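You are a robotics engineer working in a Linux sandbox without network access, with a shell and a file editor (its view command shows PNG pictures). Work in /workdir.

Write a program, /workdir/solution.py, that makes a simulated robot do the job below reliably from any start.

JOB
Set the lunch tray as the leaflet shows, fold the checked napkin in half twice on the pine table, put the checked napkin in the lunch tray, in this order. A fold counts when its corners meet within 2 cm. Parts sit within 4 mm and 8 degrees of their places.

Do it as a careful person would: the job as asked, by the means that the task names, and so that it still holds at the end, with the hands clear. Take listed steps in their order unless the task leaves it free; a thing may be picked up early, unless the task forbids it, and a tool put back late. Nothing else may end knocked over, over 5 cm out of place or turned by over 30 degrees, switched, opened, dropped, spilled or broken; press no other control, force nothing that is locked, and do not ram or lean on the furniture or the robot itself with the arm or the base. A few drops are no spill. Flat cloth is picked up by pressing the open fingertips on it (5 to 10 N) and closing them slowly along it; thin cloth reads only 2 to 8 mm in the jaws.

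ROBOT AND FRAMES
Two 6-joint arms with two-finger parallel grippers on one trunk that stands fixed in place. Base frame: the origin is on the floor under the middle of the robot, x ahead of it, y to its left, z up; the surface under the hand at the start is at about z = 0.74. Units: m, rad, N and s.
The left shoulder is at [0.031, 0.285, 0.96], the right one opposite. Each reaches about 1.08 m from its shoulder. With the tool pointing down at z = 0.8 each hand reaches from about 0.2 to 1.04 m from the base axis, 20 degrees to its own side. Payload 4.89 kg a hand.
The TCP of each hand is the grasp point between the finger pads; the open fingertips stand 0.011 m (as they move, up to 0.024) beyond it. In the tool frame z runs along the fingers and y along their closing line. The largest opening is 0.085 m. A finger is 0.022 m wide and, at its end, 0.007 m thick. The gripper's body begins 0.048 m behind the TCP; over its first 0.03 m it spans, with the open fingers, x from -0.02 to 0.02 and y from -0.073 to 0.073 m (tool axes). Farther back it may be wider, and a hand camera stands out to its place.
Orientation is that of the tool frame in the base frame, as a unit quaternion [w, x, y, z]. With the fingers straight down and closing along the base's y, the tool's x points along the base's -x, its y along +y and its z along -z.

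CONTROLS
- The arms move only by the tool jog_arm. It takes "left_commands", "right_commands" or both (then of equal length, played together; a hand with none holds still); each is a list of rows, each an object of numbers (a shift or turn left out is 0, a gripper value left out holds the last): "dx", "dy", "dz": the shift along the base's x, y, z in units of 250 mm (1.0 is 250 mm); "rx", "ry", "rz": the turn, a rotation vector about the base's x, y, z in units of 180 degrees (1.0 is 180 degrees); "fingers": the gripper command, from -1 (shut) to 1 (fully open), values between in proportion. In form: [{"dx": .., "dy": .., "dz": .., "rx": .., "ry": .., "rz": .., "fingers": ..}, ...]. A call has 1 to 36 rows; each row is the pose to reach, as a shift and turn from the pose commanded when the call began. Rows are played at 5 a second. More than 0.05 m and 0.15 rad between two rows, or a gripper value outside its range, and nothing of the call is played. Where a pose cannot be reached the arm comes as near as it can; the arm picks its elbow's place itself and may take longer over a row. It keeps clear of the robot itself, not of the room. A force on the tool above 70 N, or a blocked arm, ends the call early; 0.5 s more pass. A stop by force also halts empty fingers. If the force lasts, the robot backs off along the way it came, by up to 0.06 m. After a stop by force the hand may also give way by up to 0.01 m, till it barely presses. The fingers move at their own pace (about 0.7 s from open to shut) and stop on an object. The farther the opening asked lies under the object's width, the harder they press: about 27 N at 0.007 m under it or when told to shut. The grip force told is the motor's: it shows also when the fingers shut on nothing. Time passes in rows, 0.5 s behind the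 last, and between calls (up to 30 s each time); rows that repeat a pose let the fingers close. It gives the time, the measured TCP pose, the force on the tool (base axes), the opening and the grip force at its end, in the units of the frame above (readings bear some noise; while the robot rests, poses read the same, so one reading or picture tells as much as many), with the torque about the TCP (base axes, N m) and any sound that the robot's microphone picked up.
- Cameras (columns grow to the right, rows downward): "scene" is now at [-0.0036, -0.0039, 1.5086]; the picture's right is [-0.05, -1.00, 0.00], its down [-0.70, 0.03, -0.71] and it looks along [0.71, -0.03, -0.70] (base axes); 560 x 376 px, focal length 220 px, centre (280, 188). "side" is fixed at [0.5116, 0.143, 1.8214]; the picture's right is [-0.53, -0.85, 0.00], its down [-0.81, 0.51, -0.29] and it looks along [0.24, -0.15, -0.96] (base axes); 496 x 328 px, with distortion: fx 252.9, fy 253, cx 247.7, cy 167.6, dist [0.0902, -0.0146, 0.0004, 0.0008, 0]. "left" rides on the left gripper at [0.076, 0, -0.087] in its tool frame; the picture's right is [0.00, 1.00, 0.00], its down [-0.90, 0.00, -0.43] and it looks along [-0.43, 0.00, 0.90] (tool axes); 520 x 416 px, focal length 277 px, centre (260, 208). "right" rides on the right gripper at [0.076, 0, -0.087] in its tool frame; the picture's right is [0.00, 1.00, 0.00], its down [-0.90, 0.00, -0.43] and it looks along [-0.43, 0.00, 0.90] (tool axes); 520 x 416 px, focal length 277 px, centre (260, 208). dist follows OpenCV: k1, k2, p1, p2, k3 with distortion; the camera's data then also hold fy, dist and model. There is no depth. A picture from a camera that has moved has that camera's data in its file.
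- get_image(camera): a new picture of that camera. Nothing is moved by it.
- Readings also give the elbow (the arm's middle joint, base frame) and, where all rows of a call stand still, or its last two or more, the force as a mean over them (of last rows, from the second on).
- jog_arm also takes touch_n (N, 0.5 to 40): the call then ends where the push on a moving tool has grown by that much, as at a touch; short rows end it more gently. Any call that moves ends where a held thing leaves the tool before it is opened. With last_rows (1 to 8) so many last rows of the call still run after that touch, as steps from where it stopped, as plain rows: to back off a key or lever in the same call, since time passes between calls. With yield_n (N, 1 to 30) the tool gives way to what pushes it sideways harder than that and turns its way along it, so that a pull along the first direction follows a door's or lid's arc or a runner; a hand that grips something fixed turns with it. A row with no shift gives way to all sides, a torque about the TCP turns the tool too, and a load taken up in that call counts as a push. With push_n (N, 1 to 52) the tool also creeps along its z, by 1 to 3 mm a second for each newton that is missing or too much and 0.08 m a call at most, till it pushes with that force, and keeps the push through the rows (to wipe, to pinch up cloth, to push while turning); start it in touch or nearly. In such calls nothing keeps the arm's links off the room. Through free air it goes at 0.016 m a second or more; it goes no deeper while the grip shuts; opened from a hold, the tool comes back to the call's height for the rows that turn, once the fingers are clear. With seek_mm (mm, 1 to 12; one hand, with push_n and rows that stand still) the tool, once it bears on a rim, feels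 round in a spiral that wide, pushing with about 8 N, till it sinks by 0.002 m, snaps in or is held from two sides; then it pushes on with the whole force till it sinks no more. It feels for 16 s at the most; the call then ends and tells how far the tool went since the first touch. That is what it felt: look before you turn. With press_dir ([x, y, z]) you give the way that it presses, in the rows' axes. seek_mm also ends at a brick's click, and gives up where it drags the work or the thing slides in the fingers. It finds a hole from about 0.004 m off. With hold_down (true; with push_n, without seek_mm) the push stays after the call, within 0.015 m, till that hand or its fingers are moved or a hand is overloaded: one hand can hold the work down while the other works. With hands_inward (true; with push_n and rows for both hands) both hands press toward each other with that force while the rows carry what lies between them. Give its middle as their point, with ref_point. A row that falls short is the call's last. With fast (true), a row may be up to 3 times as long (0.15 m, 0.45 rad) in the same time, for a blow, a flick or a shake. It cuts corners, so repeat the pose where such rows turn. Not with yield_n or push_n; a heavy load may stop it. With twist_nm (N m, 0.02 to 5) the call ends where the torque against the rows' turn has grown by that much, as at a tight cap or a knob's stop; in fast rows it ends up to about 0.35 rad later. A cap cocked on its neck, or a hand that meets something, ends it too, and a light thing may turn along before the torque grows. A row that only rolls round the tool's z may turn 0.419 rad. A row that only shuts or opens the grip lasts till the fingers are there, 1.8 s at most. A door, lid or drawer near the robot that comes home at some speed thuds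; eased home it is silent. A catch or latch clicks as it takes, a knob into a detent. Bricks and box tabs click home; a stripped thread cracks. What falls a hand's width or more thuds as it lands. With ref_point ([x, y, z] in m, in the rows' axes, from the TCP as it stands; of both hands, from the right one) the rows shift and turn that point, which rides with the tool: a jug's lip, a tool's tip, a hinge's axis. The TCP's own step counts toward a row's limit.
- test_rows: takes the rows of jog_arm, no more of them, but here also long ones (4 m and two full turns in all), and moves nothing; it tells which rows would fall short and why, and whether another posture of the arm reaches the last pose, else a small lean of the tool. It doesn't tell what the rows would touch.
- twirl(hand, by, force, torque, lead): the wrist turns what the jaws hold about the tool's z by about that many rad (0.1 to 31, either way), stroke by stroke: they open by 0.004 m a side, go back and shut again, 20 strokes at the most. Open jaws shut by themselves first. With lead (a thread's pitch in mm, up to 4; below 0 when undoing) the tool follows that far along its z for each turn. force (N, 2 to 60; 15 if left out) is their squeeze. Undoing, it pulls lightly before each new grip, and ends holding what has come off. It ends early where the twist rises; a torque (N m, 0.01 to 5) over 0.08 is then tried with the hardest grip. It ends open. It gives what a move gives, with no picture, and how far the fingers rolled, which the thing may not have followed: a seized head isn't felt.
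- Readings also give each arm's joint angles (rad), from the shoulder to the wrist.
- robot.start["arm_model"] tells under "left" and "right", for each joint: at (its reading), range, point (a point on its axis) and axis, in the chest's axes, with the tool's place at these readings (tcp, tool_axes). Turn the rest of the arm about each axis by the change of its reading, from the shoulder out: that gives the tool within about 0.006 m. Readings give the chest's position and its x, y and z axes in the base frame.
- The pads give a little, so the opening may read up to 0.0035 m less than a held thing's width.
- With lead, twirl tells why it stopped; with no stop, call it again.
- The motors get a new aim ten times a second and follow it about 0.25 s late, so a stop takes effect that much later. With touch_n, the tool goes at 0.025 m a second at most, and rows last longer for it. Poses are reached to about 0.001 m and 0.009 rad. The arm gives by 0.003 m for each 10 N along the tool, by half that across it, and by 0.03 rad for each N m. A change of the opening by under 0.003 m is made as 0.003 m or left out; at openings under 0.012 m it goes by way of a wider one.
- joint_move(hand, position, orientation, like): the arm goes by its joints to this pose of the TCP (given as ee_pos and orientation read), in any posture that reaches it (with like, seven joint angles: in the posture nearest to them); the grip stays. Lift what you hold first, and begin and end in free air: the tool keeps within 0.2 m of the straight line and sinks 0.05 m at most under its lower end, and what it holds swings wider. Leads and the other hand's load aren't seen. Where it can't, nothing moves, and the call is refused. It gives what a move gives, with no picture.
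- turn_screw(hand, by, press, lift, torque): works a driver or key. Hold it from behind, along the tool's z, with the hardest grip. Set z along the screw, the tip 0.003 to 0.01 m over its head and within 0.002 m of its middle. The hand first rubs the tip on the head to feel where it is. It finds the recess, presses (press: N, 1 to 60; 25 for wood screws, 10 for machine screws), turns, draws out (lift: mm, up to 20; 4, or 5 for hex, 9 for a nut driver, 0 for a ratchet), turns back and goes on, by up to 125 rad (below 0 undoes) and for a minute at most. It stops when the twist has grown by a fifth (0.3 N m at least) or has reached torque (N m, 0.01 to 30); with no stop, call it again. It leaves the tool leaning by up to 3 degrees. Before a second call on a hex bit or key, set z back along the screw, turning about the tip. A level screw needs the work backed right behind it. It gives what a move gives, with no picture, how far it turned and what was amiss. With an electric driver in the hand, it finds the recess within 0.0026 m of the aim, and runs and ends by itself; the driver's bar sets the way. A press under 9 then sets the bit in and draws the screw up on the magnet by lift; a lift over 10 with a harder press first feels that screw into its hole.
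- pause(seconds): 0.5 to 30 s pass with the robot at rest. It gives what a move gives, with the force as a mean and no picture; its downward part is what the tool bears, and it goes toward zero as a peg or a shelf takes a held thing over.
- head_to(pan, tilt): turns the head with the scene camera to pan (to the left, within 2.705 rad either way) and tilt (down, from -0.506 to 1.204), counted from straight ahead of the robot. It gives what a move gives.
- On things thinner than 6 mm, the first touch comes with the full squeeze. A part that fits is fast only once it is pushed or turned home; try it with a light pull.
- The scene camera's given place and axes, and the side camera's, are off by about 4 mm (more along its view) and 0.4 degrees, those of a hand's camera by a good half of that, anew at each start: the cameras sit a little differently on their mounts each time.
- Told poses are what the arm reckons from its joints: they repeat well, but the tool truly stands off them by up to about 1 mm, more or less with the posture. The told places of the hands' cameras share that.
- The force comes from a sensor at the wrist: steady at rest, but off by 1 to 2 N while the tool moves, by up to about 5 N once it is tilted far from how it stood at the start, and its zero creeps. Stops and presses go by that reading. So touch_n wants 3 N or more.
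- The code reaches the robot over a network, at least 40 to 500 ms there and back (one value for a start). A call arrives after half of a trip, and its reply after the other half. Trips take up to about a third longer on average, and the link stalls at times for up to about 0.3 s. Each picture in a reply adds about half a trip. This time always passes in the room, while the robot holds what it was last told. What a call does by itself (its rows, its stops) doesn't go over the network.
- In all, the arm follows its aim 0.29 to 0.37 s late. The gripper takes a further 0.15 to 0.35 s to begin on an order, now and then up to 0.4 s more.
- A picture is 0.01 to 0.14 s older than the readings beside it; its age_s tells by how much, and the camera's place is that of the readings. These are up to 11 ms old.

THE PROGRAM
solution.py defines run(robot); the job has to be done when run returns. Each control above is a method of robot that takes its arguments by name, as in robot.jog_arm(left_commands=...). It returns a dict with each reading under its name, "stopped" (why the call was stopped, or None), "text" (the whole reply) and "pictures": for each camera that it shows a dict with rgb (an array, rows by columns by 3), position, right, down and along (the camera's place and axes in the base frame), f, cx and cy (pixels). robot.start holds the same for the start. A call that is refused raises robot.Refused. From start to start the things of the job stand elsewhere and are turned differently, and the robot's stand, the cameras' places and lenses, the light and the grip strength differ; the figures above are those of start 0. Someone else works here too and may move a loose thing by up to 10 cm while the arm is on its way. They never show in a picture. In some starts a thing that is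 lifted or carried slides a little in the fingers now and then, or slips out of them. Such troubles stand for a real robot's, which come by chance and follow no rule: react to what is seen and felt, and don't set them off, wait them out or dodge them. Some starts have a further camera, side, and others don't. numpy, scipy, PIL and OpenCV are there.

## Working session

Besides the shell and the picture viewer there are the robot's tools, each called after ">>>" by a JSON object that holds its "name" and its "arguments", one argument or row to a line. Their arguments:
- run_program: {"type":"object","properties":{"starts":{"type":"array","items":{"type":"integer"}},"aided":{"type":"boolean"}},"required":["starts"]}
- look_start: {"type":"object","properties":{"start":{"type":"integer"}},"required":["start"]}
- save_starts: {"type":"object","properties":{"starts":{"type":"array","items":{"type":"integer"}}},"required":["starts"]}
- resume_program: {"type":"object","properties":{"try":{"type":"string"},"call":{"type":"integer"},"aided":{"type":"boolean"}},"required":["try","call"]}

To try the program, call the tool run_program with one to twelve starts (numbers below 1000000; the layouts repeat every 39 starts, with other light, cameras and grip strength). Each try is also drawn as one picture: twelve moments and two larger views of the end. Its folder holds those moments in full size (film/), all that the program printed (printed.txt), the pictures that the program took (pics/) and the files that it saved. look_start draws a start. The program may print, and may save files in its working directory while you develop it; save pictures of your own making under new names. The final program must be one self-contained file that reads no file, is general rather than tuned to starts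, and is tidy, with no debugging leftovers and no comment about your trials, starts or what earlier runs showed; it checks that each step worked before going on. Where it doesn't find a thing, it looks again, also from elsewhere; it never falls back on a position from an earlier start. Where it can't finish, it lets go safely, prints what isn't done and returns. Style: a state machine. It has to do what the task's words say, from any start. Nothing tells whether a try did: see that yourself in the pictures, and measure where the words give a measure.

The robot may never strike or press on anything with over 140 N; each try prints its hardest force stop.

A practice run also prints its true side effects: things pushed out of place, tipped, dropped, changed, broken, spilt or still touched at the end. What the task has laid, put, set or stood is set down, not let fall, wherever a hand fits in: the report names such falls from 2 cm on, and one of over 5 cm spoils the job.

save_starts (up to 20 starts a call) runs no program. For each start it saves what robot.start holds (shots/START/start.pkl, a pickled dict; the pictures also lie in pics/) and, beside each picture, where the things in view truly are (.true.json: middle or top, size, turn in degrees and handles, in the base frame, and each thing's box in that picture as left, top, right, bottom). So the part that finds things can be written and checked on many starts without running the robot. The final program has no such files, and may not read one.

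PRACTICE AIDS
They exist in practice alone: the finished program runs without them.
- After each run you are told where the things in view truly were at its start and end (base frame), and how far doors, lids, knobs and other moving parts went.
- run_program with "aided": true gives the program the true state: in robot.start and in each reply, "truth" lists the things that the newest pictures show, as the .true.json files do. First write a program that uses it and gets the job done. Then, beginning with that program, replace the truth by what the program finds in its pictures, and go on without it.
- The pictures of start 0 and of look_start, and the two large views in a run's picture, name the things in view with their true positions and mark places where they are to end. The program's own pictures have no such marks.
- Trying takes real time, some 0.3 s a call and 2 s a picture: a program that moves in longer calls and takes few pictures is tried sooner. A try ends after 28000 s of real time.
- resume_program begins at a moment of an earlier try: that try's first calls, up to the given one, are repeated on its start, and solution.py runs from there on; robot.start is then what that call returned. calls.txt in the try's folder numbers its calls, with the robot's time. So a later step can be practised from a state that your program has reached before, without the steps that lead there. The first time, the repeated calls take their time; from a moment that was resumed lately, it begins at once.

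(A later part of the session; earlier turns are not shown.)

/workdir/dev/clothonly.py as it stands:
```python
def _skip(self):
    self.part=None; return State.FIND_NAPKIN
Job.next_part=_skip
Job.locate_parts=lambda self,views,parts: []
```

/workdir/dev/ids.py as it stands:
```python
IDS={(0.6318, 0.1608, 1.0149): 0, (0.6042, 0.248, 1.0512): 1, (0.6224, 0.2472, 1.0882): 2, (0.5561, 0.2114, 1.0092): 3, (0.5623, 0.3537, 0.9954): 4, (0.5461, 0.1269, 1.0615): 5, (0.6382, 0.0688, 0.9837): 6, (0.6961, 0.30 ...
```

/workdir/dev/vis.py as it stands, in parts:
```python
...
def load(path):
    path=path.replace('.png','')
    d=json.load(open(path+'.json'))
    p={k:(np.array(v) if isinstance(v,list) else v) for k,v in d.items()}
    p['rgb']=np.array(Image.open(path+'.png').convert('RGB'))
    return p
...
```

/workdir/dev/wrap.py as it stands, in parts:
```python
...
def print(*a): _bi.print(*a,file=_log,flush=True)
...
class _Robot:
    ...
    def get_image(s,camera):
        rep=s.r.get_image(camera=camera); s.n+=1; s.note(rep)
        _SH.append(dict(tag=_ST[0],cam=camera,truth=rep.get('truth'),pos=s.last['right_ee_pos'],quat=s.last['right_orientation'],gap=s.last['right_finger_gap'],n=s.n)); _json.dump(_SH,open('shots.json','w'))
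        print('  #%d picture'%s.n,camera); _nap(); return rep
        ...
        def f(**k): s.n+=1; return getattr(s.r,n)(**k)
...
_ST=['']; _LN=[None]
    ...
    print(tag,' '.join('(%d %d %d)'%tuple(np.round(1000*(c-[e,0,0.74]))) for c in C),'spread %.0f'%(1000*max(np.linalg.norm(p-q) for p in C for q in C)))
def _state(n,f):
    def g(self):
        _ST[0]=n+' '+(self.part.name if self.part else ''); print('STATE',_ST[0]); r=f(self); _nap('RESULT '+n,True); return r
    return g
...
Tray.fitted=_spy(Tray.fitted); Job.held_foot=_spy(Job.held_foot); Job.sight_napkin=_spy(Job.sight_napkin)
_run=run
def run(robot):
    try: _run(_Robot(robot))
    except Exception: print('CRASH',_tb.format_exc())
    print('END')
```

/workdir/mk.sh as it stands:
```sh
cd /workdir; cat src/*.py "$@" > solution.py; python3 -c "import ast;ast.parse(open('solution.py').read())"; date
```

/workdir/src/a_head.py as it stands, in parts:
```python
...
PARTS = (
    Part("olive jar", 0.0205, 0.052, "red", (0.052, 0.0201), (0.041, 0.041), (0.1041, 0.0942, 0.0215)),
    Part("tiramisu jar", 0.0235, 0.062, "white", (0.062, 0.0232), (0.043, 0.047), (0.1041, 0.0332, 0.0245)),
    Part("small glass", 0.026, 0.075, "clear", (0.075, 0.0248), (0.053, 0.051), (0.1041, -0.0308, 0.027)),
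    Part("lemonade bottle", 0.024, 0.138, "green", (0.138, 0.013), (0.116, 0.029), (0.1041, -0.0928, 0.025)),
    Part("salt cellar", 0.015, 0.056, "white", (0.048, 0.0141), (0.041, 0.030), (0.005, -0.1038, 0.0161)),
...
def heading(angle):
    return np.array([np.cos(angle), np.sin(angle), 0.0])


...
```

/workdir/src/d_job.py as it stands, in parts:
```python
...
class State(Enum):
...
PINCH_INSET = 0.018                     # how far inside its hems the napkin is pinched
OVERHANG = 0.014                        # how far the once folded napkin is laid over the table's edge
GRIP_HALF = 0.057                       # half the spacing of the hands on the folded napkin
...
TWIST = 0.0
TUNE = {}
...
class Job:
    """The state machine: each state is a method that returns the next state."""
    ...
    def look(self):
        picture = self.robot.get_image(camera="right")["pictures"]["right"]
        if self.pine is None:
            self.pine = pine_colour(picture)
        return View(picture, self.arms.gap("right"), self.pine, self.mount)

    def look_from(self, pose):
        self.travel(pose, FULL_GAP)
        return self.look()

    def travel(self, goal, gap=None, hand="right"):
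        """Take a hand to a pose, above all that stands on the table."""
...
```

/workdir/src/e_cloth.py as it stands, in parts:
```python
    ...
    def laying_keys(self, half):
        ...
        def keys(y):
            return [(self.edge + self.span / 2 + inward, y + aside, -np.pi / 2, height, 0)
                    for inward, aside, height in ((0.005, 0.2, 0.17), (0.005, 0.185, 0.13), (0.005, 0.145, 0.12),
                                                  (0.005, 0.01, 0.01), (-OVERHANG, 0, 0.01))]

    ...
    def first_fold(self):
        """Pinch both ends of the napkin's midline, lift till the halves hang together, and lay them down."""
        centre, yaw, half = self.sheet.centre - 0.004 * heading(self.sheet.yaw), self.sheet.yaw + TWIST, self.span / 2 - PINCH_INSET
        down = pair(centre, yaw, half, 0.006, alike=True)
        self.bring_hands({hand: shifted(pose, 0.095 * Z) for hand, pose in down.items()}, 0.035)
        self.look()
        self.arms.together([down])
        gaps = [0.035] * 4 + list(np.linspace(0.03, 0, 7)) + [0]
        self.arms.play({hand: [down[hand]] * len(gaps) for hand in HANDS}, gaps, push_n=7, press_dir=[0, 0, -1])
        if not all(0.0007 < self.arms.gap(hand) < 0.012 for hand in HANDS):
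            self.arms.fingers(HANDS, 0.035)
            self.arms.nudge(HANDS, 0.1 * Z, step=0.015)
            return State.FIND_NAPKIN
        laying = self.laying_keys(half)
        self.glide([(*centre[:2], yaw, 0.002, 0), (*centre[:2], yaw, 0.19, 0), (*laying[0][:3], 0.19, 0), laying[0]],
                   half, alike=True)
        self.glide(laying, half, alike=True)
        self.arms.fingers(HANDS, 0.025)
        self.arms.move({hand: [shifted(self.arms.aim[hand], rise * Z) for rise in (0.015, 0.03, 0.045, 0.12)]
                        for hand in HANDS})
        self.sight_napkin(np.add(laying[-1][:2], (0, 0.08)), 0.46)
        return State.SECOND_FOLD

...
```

View /workdir/tmp/a.png

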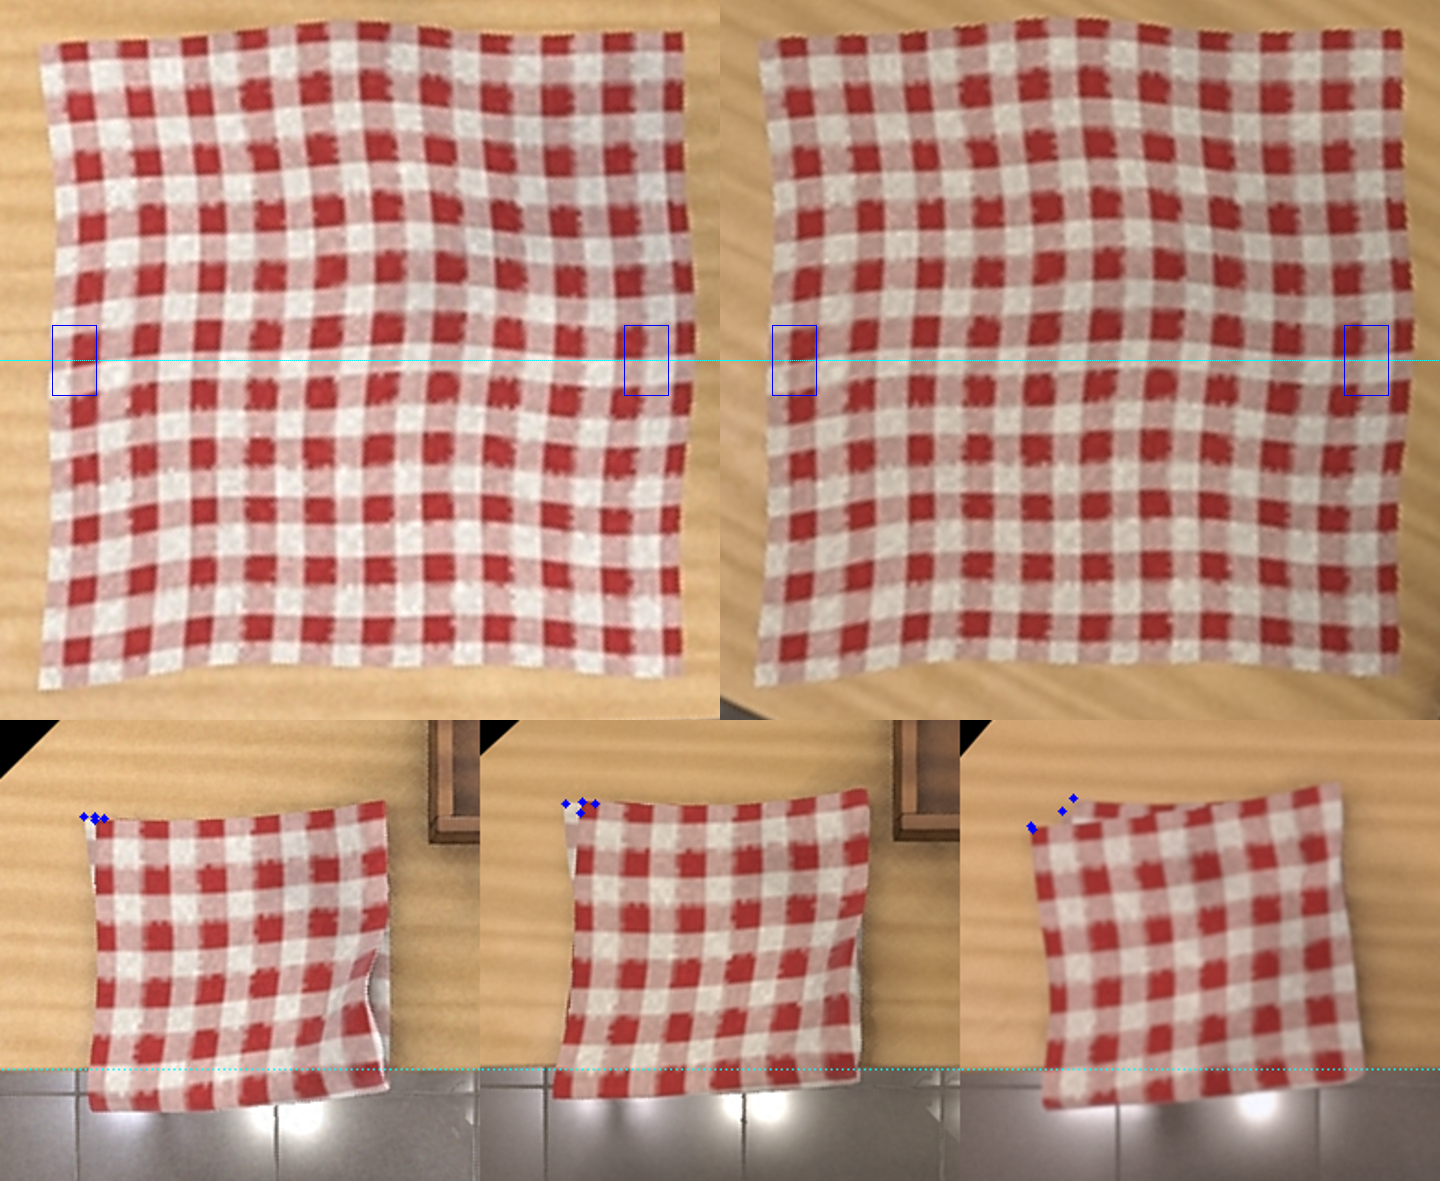

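```bash
cd /workdir && python3 - <<'E'
s=open('src/e_cloth.py').read()
s=s.replace("self.sheet.centre - 0.004 * heading(self.sheet.yaw), self.sheet.yaw + TWIST,","self.sheet.centre + TUNE.get('off', 0) * heading(self.sheet.yaw), self.sheet.yaw + TUNE.get('twist', 0.02),")
s=s.replace("-np.pi / 2, height, 0)\n","-np.pi / 2, height, TUNE.get('lay', 0) * (height < 0.1))\n")
s=s.replace("        self.look()\n        return held","        self.look()\n        self.robot.get_image(camera='left')\n        return held")
open('src/e_cloth.py','w').write(s)
s=open('dev/wrap.py').read()
s=s.replace("print('STATE',_ST[0]); r=f(self)","print('STATE',_ST[0]); _keep(self,n); r=f(self)")
s=s.replace("def _state(n,f):","""import pickle as _pk, base64 as _b64
_KEPT=[]; _RESUME=None
def _plain(v):
    if isinstance(v,(Tray,Sheet)): return ('OBJ',type(v).__name__,v.__dict__)
    if isinstance(v,Part): return ('PART',v.name)
    if isinstance(v,dict): return {_plain(k):_plain(x) for k,x in v.items()}
    if isinstance(v,list): return [_plain(x) for x in v]
    return v
def _unplain(v):
    if isinstance(v,tuple) and v and isinstance(v[0],str):
        if v[0]=='OBJ': o=object.__new__(globals()[v[1]]); o.__dict__.update(v[2]); return o
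        if v[0]=='PART': return next(p for p in PARTS if p.name==v[1])
    if isinstance(v,dict): return {_unplain(k):_unplain(x) for k,x in v.items()}
    if isinstance(v,list): return [_unplain(x) for x in v]
    return v
def _keep(job,n):
    _KEPT.append(dict(n=job.robot.n,state=n,aim=job.arms.aim.copy(),truth=dict(TRUTH),tune=dict(TUNE),job={k:_plain(v) for k,v in job.__dict__.items() if k not in ('robot','arms','visits')}))
    _pk.dump(_KEPT,open('kept.pkl','wb'))
_survey=Job.survey
def _resumed(self):
    if not _RESUME: return _survey(self)
    k=_pk.loads(_b64.b64decode(_RESUME)); self.__dict__.update(_unplain(k['job'])); self.arms.aim=k['aim']; self.robot.n=k['n']
    for a,b in k['truth'].items(): TRUTH.setdefault(a,b)
    for a,b in k['tune'].items(): TUNE.setdefault(a,b)
    return State[k['state']]
Job.survey=_resumed
def _state(n,f):""")
s=s.replace("    try: _run(_Robot(robot))","    TUNE.update(VARIANTS.get(IDS.get(tuple(robot.start['left_ee_pos'])),{})); print('TUNE',TUNE)\n    try: _run(_Robot(robot))")
s=s.replace("_run=run\n","_run=run; VARIANTS={}; IDS={}\n")
open('dev/wrap.py','w').write(s)
E
cat > dev/resume.py <<'E'
import sys,pickle,base64
K=[k for k in pickle.load(open(sys.argv[1]+'/kept.pkl','rb')) if k['state']==sys.argv[2]][int(sys.argv[3]) if len(sys.argv)>3 else -1]
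open('tmp/resume.py','w').write('_RESUME=%r\n'%base64.b64encode(pickle.dumps(K)))
print('call',K['n'])
E
sed -i 's/^OVERHANG = 0.014/OVERHANG = 0.012/' src/d_job.py; head -c 200 dev/ids.py; echo; echo "VARIANTS={k:dict(lay=-0.5) for k in (26,19,8,16)}" > tmp/v.py; sh mk.sh dev/wrap.py dev/clothonly.py dev/ids.py tmp/v.py; cat > dev/res.sh <<'E'
for d in runs/$1_*; do echo "== $d $(grep -h TUNE $d/log.txt | cut -c6-)"; sed -n '/STATE FIND_NAP/,$p;/STATE .*_FOLD/,$p;/STATE CARRY/,$p' $d/log.txt | uniq | grep -hE "${2:-RESULT (FIRST|SECOND|CARRY)|Not fin|CRASH|Error|STOP|push_n.: 7| l11 .* r11}" | sed -E 's/F?\[[^]]*\]//g; s/\{.push.*//' | awk '/^  #/ && !/STOP/ {printf "%s %s | ", $4, $6; next} {print}' | cut -c1-${3:-170}; done
E
```

```text
IDS={(0.6318, 0.1608, 1.0149): 0, (0.6042, 0.248, 1.0512): 1, (0.6224, 0.2472, 1.0882): 2, (0.5561, 0.2114, 1.0092): 3, (0.5623, 0.3537, 0.9954): 4, (0.5461, 0.1269, 1.0615): 5, (0.6382, 0.0688, 0.983
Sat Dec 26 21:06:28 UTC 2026
```

>>> {"name": "run_program", "arguments": {
  "starts": [35,26,9,19,30,16,8,11],
  "aided": true
}}

```text
start 35: the program ran to its end; ended at 175 s after 67 calls; force stops 0; side effects: none; picture: runs/027_start35/film.png
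truly, at the start (base frame, m): olive jar middle [0.655, -0.33, 0.766], turned -163.0 degrees; tiramisu jar middle [0.624, -0.239, 0.771], turned -17.0 degrees; small glass middle [0.65, -0.418, 0.777], turned 71.0 degrees; lemonade bottle middle [0.936, -0.411, 0.809], turned 0.0 degrees; salt cellar middle [0.746, -0.423, 0.768], turned -155.0 degrees; pepper pot middle [0.816, -0.396, 0.768], turned -75.0 degrees; checked napkin middle [0.826, 0.21, 0.74], its own corners [[0.718, 0.421, 0.741], [0.621, 0.112, 0.741], [0.927, 0.009, 0.741], [1.024, 0.317, 0.741]], 100% lying open; pine table top [0.942, 0.03, 0.74], turned -90.0 degrees; lunch tray top [0.813, -0.173, 0.746], turned -90.0 degrees
truly, at the end (base frame, m): olive jar middle [0.655, -0.33, 0.766], turned -163.0 degrees; tiramisu jar middle [0.624, -0.239, 0.771], turned -17.0 degrees; small glass middle [0.65, -0.418, 0.777], turned 71.0 degrees; lemonade bottle middle [0.936, -0.411, 0.809], turned 0.0 degrees; salt cellar middle [0.746, -0.423, 0.768], turned -155.0 degrees; pepper pot middle [0.816, -0.396, 0.768], turned -75.0 degrees; checked napkin middle [0.806, -0.174, 0.749], its own corners [[0.884, -0.089, 0.747], [0.888, -0.094, 0.748], [0.885, -0.106, 0.75], [0.873, -0.101, 0.747]], 27% lying open; pine table top [0.942, 0.03, 0.74], turned -90.0 degrees; lunch tray top [0.813, -0.173, 0.746], turned -90.0 degrees; lunch tray middle [0.844, -0.195, 0.754], turned -90.0 degrees

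start 26: the program ran to its end; ended at 207 s after 70 calls; force stops 0; side effects: none; picture: runs/027_start26/film.png
truly, at the start (base frame, m): olive jar middle [0.638, -0.202, 0.766], turned 24.0 degrees; tiramisu jar middle [0.688, -0.379, 0.771], turned 71.0 degrees; small glass middle [0.737, -0.522, 0.777], turned 144.0 degrees; lemonade bottle middle [0.991, -0.396, 0.809], turned 11.0 degrees; salt cellar middle [0.668, -0.488, 0.768], turned -6.0 degrees; pepper pot middle [0.865, -0.37, 0.768], turned 49.0 degrees; checked napkin middle [0.815, 0.164, 0.74], its own corners [[0.669, 0.35, 0.741], [0.633, 0.029, 0.741], [0.953, -0.014, 0.741], [0.989, 0.307, 0.741]], 100% lying open; pine table top [0.942, 0.03, 0.74], turned -90.0 degrees; lunch tray top [0.813, -0.173, 0.746], turned -90.0 degrees; lunch tray middle [0.844, -0.195, 0.754], turned -90.0 degrees
truly, at the end (base frame, m): olive jar middle [0.638, -0.202, 0.766], turned 24.0 degrees; tiramisu jar middle [0.688, -0.379, 0.771], turned 71.0 degrees; small glass middle [0.737, -0.522, 0.777], turned 144.0 degrees; lemonade bottle middle [0.991, -0.396, 0.809], turned 11.0 degrees; salt cellar middle [0.668, -0.488, 0.768], turned -6.0 degrees; pepper pot middle [0.865, -0.37, 0.768], turned 49.0 degrees; checked napkin middle [0.803, -0.176, 0.749], its own corners [[0.878, -0.09, 0.747], [0.883, -0.094, 0.747], [0.883, -0.094, 0.749], [0.868, -0.106, 0.746]], 28% lying open; pine table top [0.942, 0.03, 0.74], turned -90.0 degrees; lunch tray top [0.813, -0.173, 0.746], turned -90.0 degrees; lunch tray middle [0.844, -0.195, 0.754], turned -90.0 degrees

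start 9: the program ran to its end; ended at 200 s after 69 calls; force stops 0; side effects: none; picture: runs/027_start9/film.png
truly, at the start (base frame, m): olive jar middle [0.665, -0.434, 0.766], turned 159.0 degrees; tiramisu jar middle [0.646, -0.243, 0.771], turned -2.0 degrees; small glass middle [0.723, -0.342, 0.777], turned 23.0 degrees; lemonade bottle middle [0.862, -0.354, 0.809], turned -94.0 degrees; salt cellar middle [0.936, -0.471, 0.768], turned -146.0 degrees; pepper pot middle [0.649, -0.147, 0.768], turned -162.0 degrees; checked napkin middle [0.773, 0.223, 0.74], its own corners [[0.61, 0.392, 0.741], [0.605, 0.07, 0.741], [0.928, 0.059, 0.741], [0.932, 0.382, 0.741]], 100% lying open; pine table top [0.942, 0.08, 0.74], turned -90.0 degrees; lunch tray top [0.813, -0.123, 0.746], turned -90.0 degrees; lunch tray middle [0.844, -0.145, 0.754], turned -90.0 degrees
truly, at the end (base frame, m): olive jar middle [0.665, -0.434, 0.766], turned 159.0 degrees; tiramisu jar middle [0.646, -0.243, 0.771], turned -2.0 degrees; small glass middle [0.723, -0.342, 0.777], turned 23.0 degrees; lemonade bottle middle [0.862, -0.354, 0.809], turned -94.0 degrees; salt cellar middle [0.936, -0.471, 0.768], turned -146.0 degrees; pepper pot middle [0.649, -0.147, 0.768], turned -162.0 degrees; checked napkin middle [0.802, -0.124, 0.749], its own corners [[0.876, -0.033, 0.748], [0.88, -0.043, 0.748], [0.877, -0.047, 0.749], [0.866, -0.048, 0.747]], 27% lying open; pine table top [0.942, 0.08, 0.74], turned -90.0 degrees; lunch tray top [0.813, -0.123, 0.746], turned -90.0 degrees; lunch tray middle [0.844, -0.145, 0.754], turned -90.0 degrees

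start 19: the program ran to its end; ended at 206 s after 76 calls; force stops 0; side effects: none; picture: runs/027_start19/film.png
truly, at the start (base frame, m): olive jar middle [0.649, -0.255, 0.766], turned 39.0 degrees; tiramisu jar middle [0.643, -0.132, 0.771], turned -28.0 degrees; small glass middle [0.771, -0.328, 0.777], turned 178.0 degrees; lemonade bottle middle [0.874, -0.414, 0.809], turned -91.0 degrees; salt cellar middle [0.753, -0.405, 0.768], turned -141.0 degrees; pepper pot middle [0.666, -0.332, 0.768], turned -118.0 degrees; checked napkin middle [0.844, 0.235, 0.74], its own corners [[0.653, 0.374, 0.741], [0.705, 0.055, 0.741], [1.025, 0.102, 0.741], [0.972, 0.42, 0.741]], 100% lying open; pine table top [0.942, 0.08, 0.74], turned -90.0 degrees; lunch tray top [0.813, -0.123, 0.746], turned -90.0 degrees
truly, at the end (base frame, m): olive jar middle [0.649, -0.255, 0.766], turned 39.0 degrees; tiramisu jar middle [0.643, -0.132, 0.771], turned -28.0 degrees; small glass middle [0.771, -0.328, 0.777], turned 178.0 degrees; lemonade bottle middle [0.874, -0.414, 0.809], turned -91.0 degrees; salt cellar middle [0.753, -0.405, 0.768], turned -141.0 degrees; pepper pot middle [0.666, -0.332, 0.768], turned -118.0 degrees; checked napkin middle [0.806, -0.13, 0.749], its own corners [[0.89, -0.046, 0.748], [0.889, -0.059, 0.749], [0.885, -0.057, 0.751], [0.88, -0.059, 0.747]], 27% lying open; pine table top [0.942, 0.08, 0.74], turned -90.0 degrees; lunch tray top [0.813, -0.123, 0.746], turned -90.0 degrees; lunch tray middle [0.844, -0.145, 0.754], turned -90.0 degrees

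start 30: the program ran to its end; ended at 178 s after 67 calls; force stops 0; side effects: none; picture: runs/027_start30/film.png
truly, at the start (base frame, m): olive jar middle [0.607, -0.153, 0.766], turned -106.0 degrees; tiramisu jar middle [0.584, -0.238, 0.771], turned 163.0 degrees; small glass middle [0.678, -0.473, 0.777], turned -105.0 degrees; lemonade bottle middle [0.818, -0.486, 0.809], turned 110.0 degrees; salt cellar middle [0.626, -0.371, 0.768], turned 4.0 degrees; pepper pot middle [0.908, -0.375, 0.768], turned 63.0 degrees; checked napkin middle [0.769, 0.175, 0.74], its own corners [[0.546, 0.252, 0.741], [0.688, -0.038, 0.741], [0.981, 0.099, 0.741], [0.838, 0.389, 0.741]], 100% lying open; pine table top [0.892, 0.03, 0.74], turned -90.0 degrees; lunch tray top [0.763, -0.173, 0.746], turned -90.0 degrees; lunch tray middle [0.794, -0.195, 0.754], turned -90.0 degrees
truly, at the end (base frame, m): olive jar middle [0.607, -0.153, 0.766], turned -106.0 degrees; tiramisu jar middle [0.584, -0.238, 0.771], turned 163.0 degrees; small glass middle [0.678, -0.473, 0.777], turned -105.0 degrees; lemonade bottle middle [0.818, -0.486, 0.809], turned 110.0 degrees; salt cellar middle [0.626, -0.371, 0.768], turned 4.0 degrees; pepper pot middle [0.908, -0.375, 0.768], turned 63.0 degrees; checked napkin middle [0.753, -0.174, 0.75], its own corners [[0.834, -0.088, 0.747], [0.834, -0.1, 0.748], [0.828, -0.109, 0.751], [0.783, -0.099, 0.747]], 27% lying open; pine table top [0.892, 0.03, 0.74], turned -90.0 degrees; lunch tray top [0.763, -0.173, 0.746], turned -90.0 degrees; lunch tray middle [0.794, -0.195, 0.754], turned -90.0 degrees

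start 16: the program ran to its end; ended at 212 s after 83 calls; force stops 0; side effects: none; picture: runs/027_start16/film.png
truly, at the start (base frame, m): olive jar middle [0.69, -0.35, 0.766], turned 99.0 degrees; tiramisu jar middle [0.698, -0.135, 0.771], turned -131.0 degrees; small glass middle [0.937, -0.471, 0.777], turned -117.0 degrees; lemonade bottle middle [0.952, -0.383, 0.809], turned -106.0 degrees; salt cellar middle [0.674, -0.265, 0.768], turned -32.0 degrees; pepper pot middle [0.771, -0.473, 0.768], turned -137.0 degrees; checked napkin middle [0.867, 0.175, 0.74], its own corners [[0.702, 0.342, 0.741], [0.701, 0.02, 0.741], [1.024, 0.013, 0.741], [1.024, 0.336, 0.741]], 100% lying open; pine table top [0.992, 0.03, 0.74], turned -90.0 degrees; lunch tray top [0.863, -0.173, 0.746], turned -90.0 degrees; lunch tray middle [0.894, -0.195, 0.754], turned -90.0 degrees
truly, at the end (base frame, m): olive jar middle [0.69, -0.35, 0.766], turned 99.0 degrees; tiramisu jar middle [0.697, -0.135, 0.771], turned -130.0 degrees; small glass middle [0.937, -0.471, 0.777], turned -117.0 degrees; lemonade bottle middle [0.952, -0.383, 0.809], turned -106.0 degrees; salt cellar middle [0.674, -0.265, 0.768], turned -32.0 degrees; pepper pot middle [0.771, -0.473, 0.768], turned -137.0 degrees; checked napkin middle [0.853, -0.176, 0.75], its own corners [[0.933, -0.092, 0.747], [0.899, -0.157, 0.748], [0.927, -0.097, 0.748], [0.927, -0.111, 0.747]], 27% lying open; pine table top [0.992, 0.03, 0.74], turned -90.0 degrees; lunch tray top [0.863, -0.173, 0.746], turned -90.0 degrees; lunch tray middle [0.894, -0.195, 0.754], turned -90.0 degrees

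start 8: the program ran to its end; ended at 210 s after 80 calls; force stops 0; side effects: none; picture: runs/027_start8/film.png
truly, at the start (base frame, m): olive jar middle [0.845, -0.286, 0.766], turned 148.0 degrees; tiramisu jar middle [0.658, -0.001, 0.771], turned -97.0 degrees; small glass middle [0.692, -0.254, 0.777], turned 95.0 degrees; lemonade bottle middle [0.729, -0.342, 0.809], turned -99.0 degrees; salt cellar middle [0.943, -0.252, 0.768], turned -84.0 degrees; pepper pot middle [0.605, -0.19, 0.768], turned 132.0 degrees; checked napkin middle [0.783, 0.3, 0.74], its own corners [[0.617, 0.468, 0.741], [0.617, 0.145, 0.741], [0.939, 0.139, 0.741], [0.939, 0.462, 0.741]], 100% lying open; pine table top [0.942, 0.18, 0.74], turned -90.0 degrees; lunch tray top [0.813, -0.023, 0.746], turned -90.0 degrees; lunch tray middle [0.844, -0.045, 0.754], turned -90.0 degrees
truly, at the end (base frame, m): olive jar middle [0.845, -0.286, 0.766], turned 148.0 degrees; tiramisu jar middle [0.655, -0.001, 0.771], turned -92.0 degrees; small glass middle [0.692, -0.254, 0.777], turned 95.0 degrees; lemonade bottle middle [0.729, -0.342, 0.809], turned -99.0 degrees; salt cellar middle [0.943, -0.252, 0.768], turned -84.0 degrees; pepper pot middle [0.605, -0.19, 0.768], turned 132.0 degrees; checked napkin middle [0.803, -0.029, 0.749], its own corners [[0.883, 0.055, 0.752], [0.883, 0.044, 0.752], [0.881, 0.042, 0.758], [0.857, 0.032, 0.746]], 27% lying open; pine table top [0.942, 0.18, 0.74], turned -90.0 degrees; lunch tray top [0.813, -0.023, 0.746], turned -90.0 degrees; lunch tray middle [0.844, -0.045, 0.754], turned -90.0 degrees

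start 11: the program ran to its end; ended at 176 s after 69 calls; force stops 0; side effects: none; picture: runs/027_start11/film.png
truly, at the start (base frame, m): olive jar middle [0.631, -0.333, 0.766], turned -105.0 degrees; tiramisu jar middle [0.596, -0.091, 0.771], turned -83.0 degrees; small glass middle [0.777, -0.394, 0.777], turned 115.0 degrees; lemonade bottle middle [0.899, -0.452, 0.809], turned 117.0 degrees; salt cellar middle [0.9, -0.365, 0.768], turned 26.0 degrees; pepper pot middle [0.604, -0.178, 0.768], turned 105.0 degrees; checked napkin middle [0.773, 0.235, 0.74], its own corners [[0.584, 0.376, 0.741], [0.632, 0.057, 0.741], [0.952, 0.099, 0.741], [0.903, 0.419, 0.741]], 100% lying open; pine table top [0.892, 0.08, 0.74], turned -90.0 degrees; lunch tray top [0.763, -0.123, 0.746], turned -90.0 degrees; lunch tray middle [0.794, -0.145, 0.754], turned -90.0 degrees
truly, at the end (base frame, m): olive jar middle [0.631, -0.333, 0.766], turned -105.0 degrees; tiramisu jar middle [0.593, -0.091, 0.771], turned -81.0 degrees; small glass middle [0.777, -0.394, 0.777], turned 115.0 degrees; lemonade bottle middle [0.899, -0.452, 0.809], turned 117.0 degrees; salt cellar middle [0.9, -0.365, 0.768], turned 26.0 degrees; pepper pot middle [0.604, -0.178, 0.768], turned 105.0 degrees; checked napkin middle [0.76, -0.126, 0.749], its own corners [[0.829, -0.037, 0.747], [0.829, -0.037, 0.748], [0.828, -0.035, 0.748], [0.826, -0.054, 0.747]], 28% lying open; pine table top [0.892, 0.08, 0.74], turned -90.0 degrees; lunch tray top [0.763, -0.123, 0.746], turned -90.0 degrees; lunch tray middle [0.794, -0.145, 0.754], turned -90.0 degrees
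```

```bash
cd /workdir && sh dev/res.sh 027
```

```text
== runs/027_start11 {}
g0.0021 g0.0021 | RESULT FIRST_FOLD (321 168 2) (-3 169 2) (-10 165 0) (311 158 1) spread 331
g0.0036 g0.0036 | RESULT SECOND_FOLD (140 172 2) (145 170 2) (144 166 3) (133 161 1) spread 15
g0.0040 g0.0032 | RESULT CARRY_NAPKIN (297 -37 7) (297 -37 8) (296 -35 8) (294 -54 7) spread 19
== runs/027_start16 {'lay': -0.5}
g0.0016 g0.0020 | RESULT FIRST_FOLD (335 234 2) (12 239 2) (6 237 1) (329 221 1) spread 329
g0.0016 g0.0024 | RESULT SECOND_FOLD (143 230 1) (59 103 2) (147 230 3) (138 218 1) spread 155
g0.0036 g0.0080 | RESULT CARRY_NAPKIN (301 -92 7) (267 -157 8) (295 -97 8) (295 -111 7) spread 73
== runs/027_start19 {'lay': -0.5}
g0.0019 g0.0015 | RESULT FIRST_FOLD (314 172 2) (-10 172 2) (-15 172 -4) (304 164 1) spread 329
g0.0022 g0.0033 | RESULT SECOND_FOLD (146 179 2) (147 175 2) (145 174 3) (141 167 1) spread 13
g0.0059 g0.0037 | RESULT CARRY_NAPKIN (308 -46 8) (307 -59 9) (303 -57 11) (298 -59 7) spread 16
== runs/027_start26 {'lay': -0.5}
g0.0024 g0.0016 | RESULT FIRST_FOLD (315 122 2) (-8 122 2) (-15 118 -4) (306 109 1) spread 330
g0.0032 g0.0035 | RESULT SECOND_FOLD (136 133 2) (145 129 1) (144 126 2) (130 119 1) spread 18
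g0.0035 g0.0035 | RESULT CARRY_NAPKIN (296 -90 7) (301 -94 7) (301 -94 9) (286 -106 6) spread 19
== runs/027_start30 {}
g0.0020 g0.0020 | RESULT FIRST_FOLD (317 121 1) (-7 119 1) (-20 100 -4) (302 115 1) spread 338
g0.0035 g0.0035 | RESULT SECOND_FOLD (145 124 1) (144 121 2) (151 102 2) (130 119 1) spread 27
g0.0033 g0.0088 | RESULT CARRY_NAPKIN (302 -88 7) (302 -100 8) (296 -109 11) (251 -99 7) spread 52
== runs/027_start35 {}
g0.0020 g0.0017 | RESULT FIRST_FOLD (317 161 2) (-7 159 1) (-18 138 -4) (304 154 1) spread 336
g0.0020 g0.0045 | RESULT SECOND_FOLD (143 159 1) (142 159 2) (145 140 4) (130 152 1) spread 19
g0.0028 g0.0081 | RESULT CARRY_NAPKIN (302 -89 7) (306 -94 8) (303 -106 10) (291 -101 7) spread 17
== runs/027_start8 {'lay': -0.5}
g0.0019 g0.0019 | RESULT FIRST_FOLD (318 269 2) (-6 271 2) (-13 270 -3) (308 261 1) spread 331
g0.0042 g0.0027 | RESULT SECOND_FOLD (144 279 2) (144 276 2) (144 275 3) (136 270 1) spread 12
g0.0046 g0.0023 | RESULT CARRY_NAPKIN (301 55 12) (301 44 12) (299 42 18) (275 32 6) spread 35
== runs/027_start9 {}
g0.0020 g0.0020 | RESULT FIRST_FOLD (318 169 2) (-5 170 2) (-15 162 -4) (307 160 1) spread 333
g0.0041 g0.0024 | RESULT SECOND_FOLD (138 177 2) (144 173 2) (144 167 3) (130 167 1) spread 15
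g0.0041 g0.0092 | RESULT CARRY_NAPKIN (294 -33 8) (298 -43 8) (295 -47 9) (284 -48 7) spread 18
```

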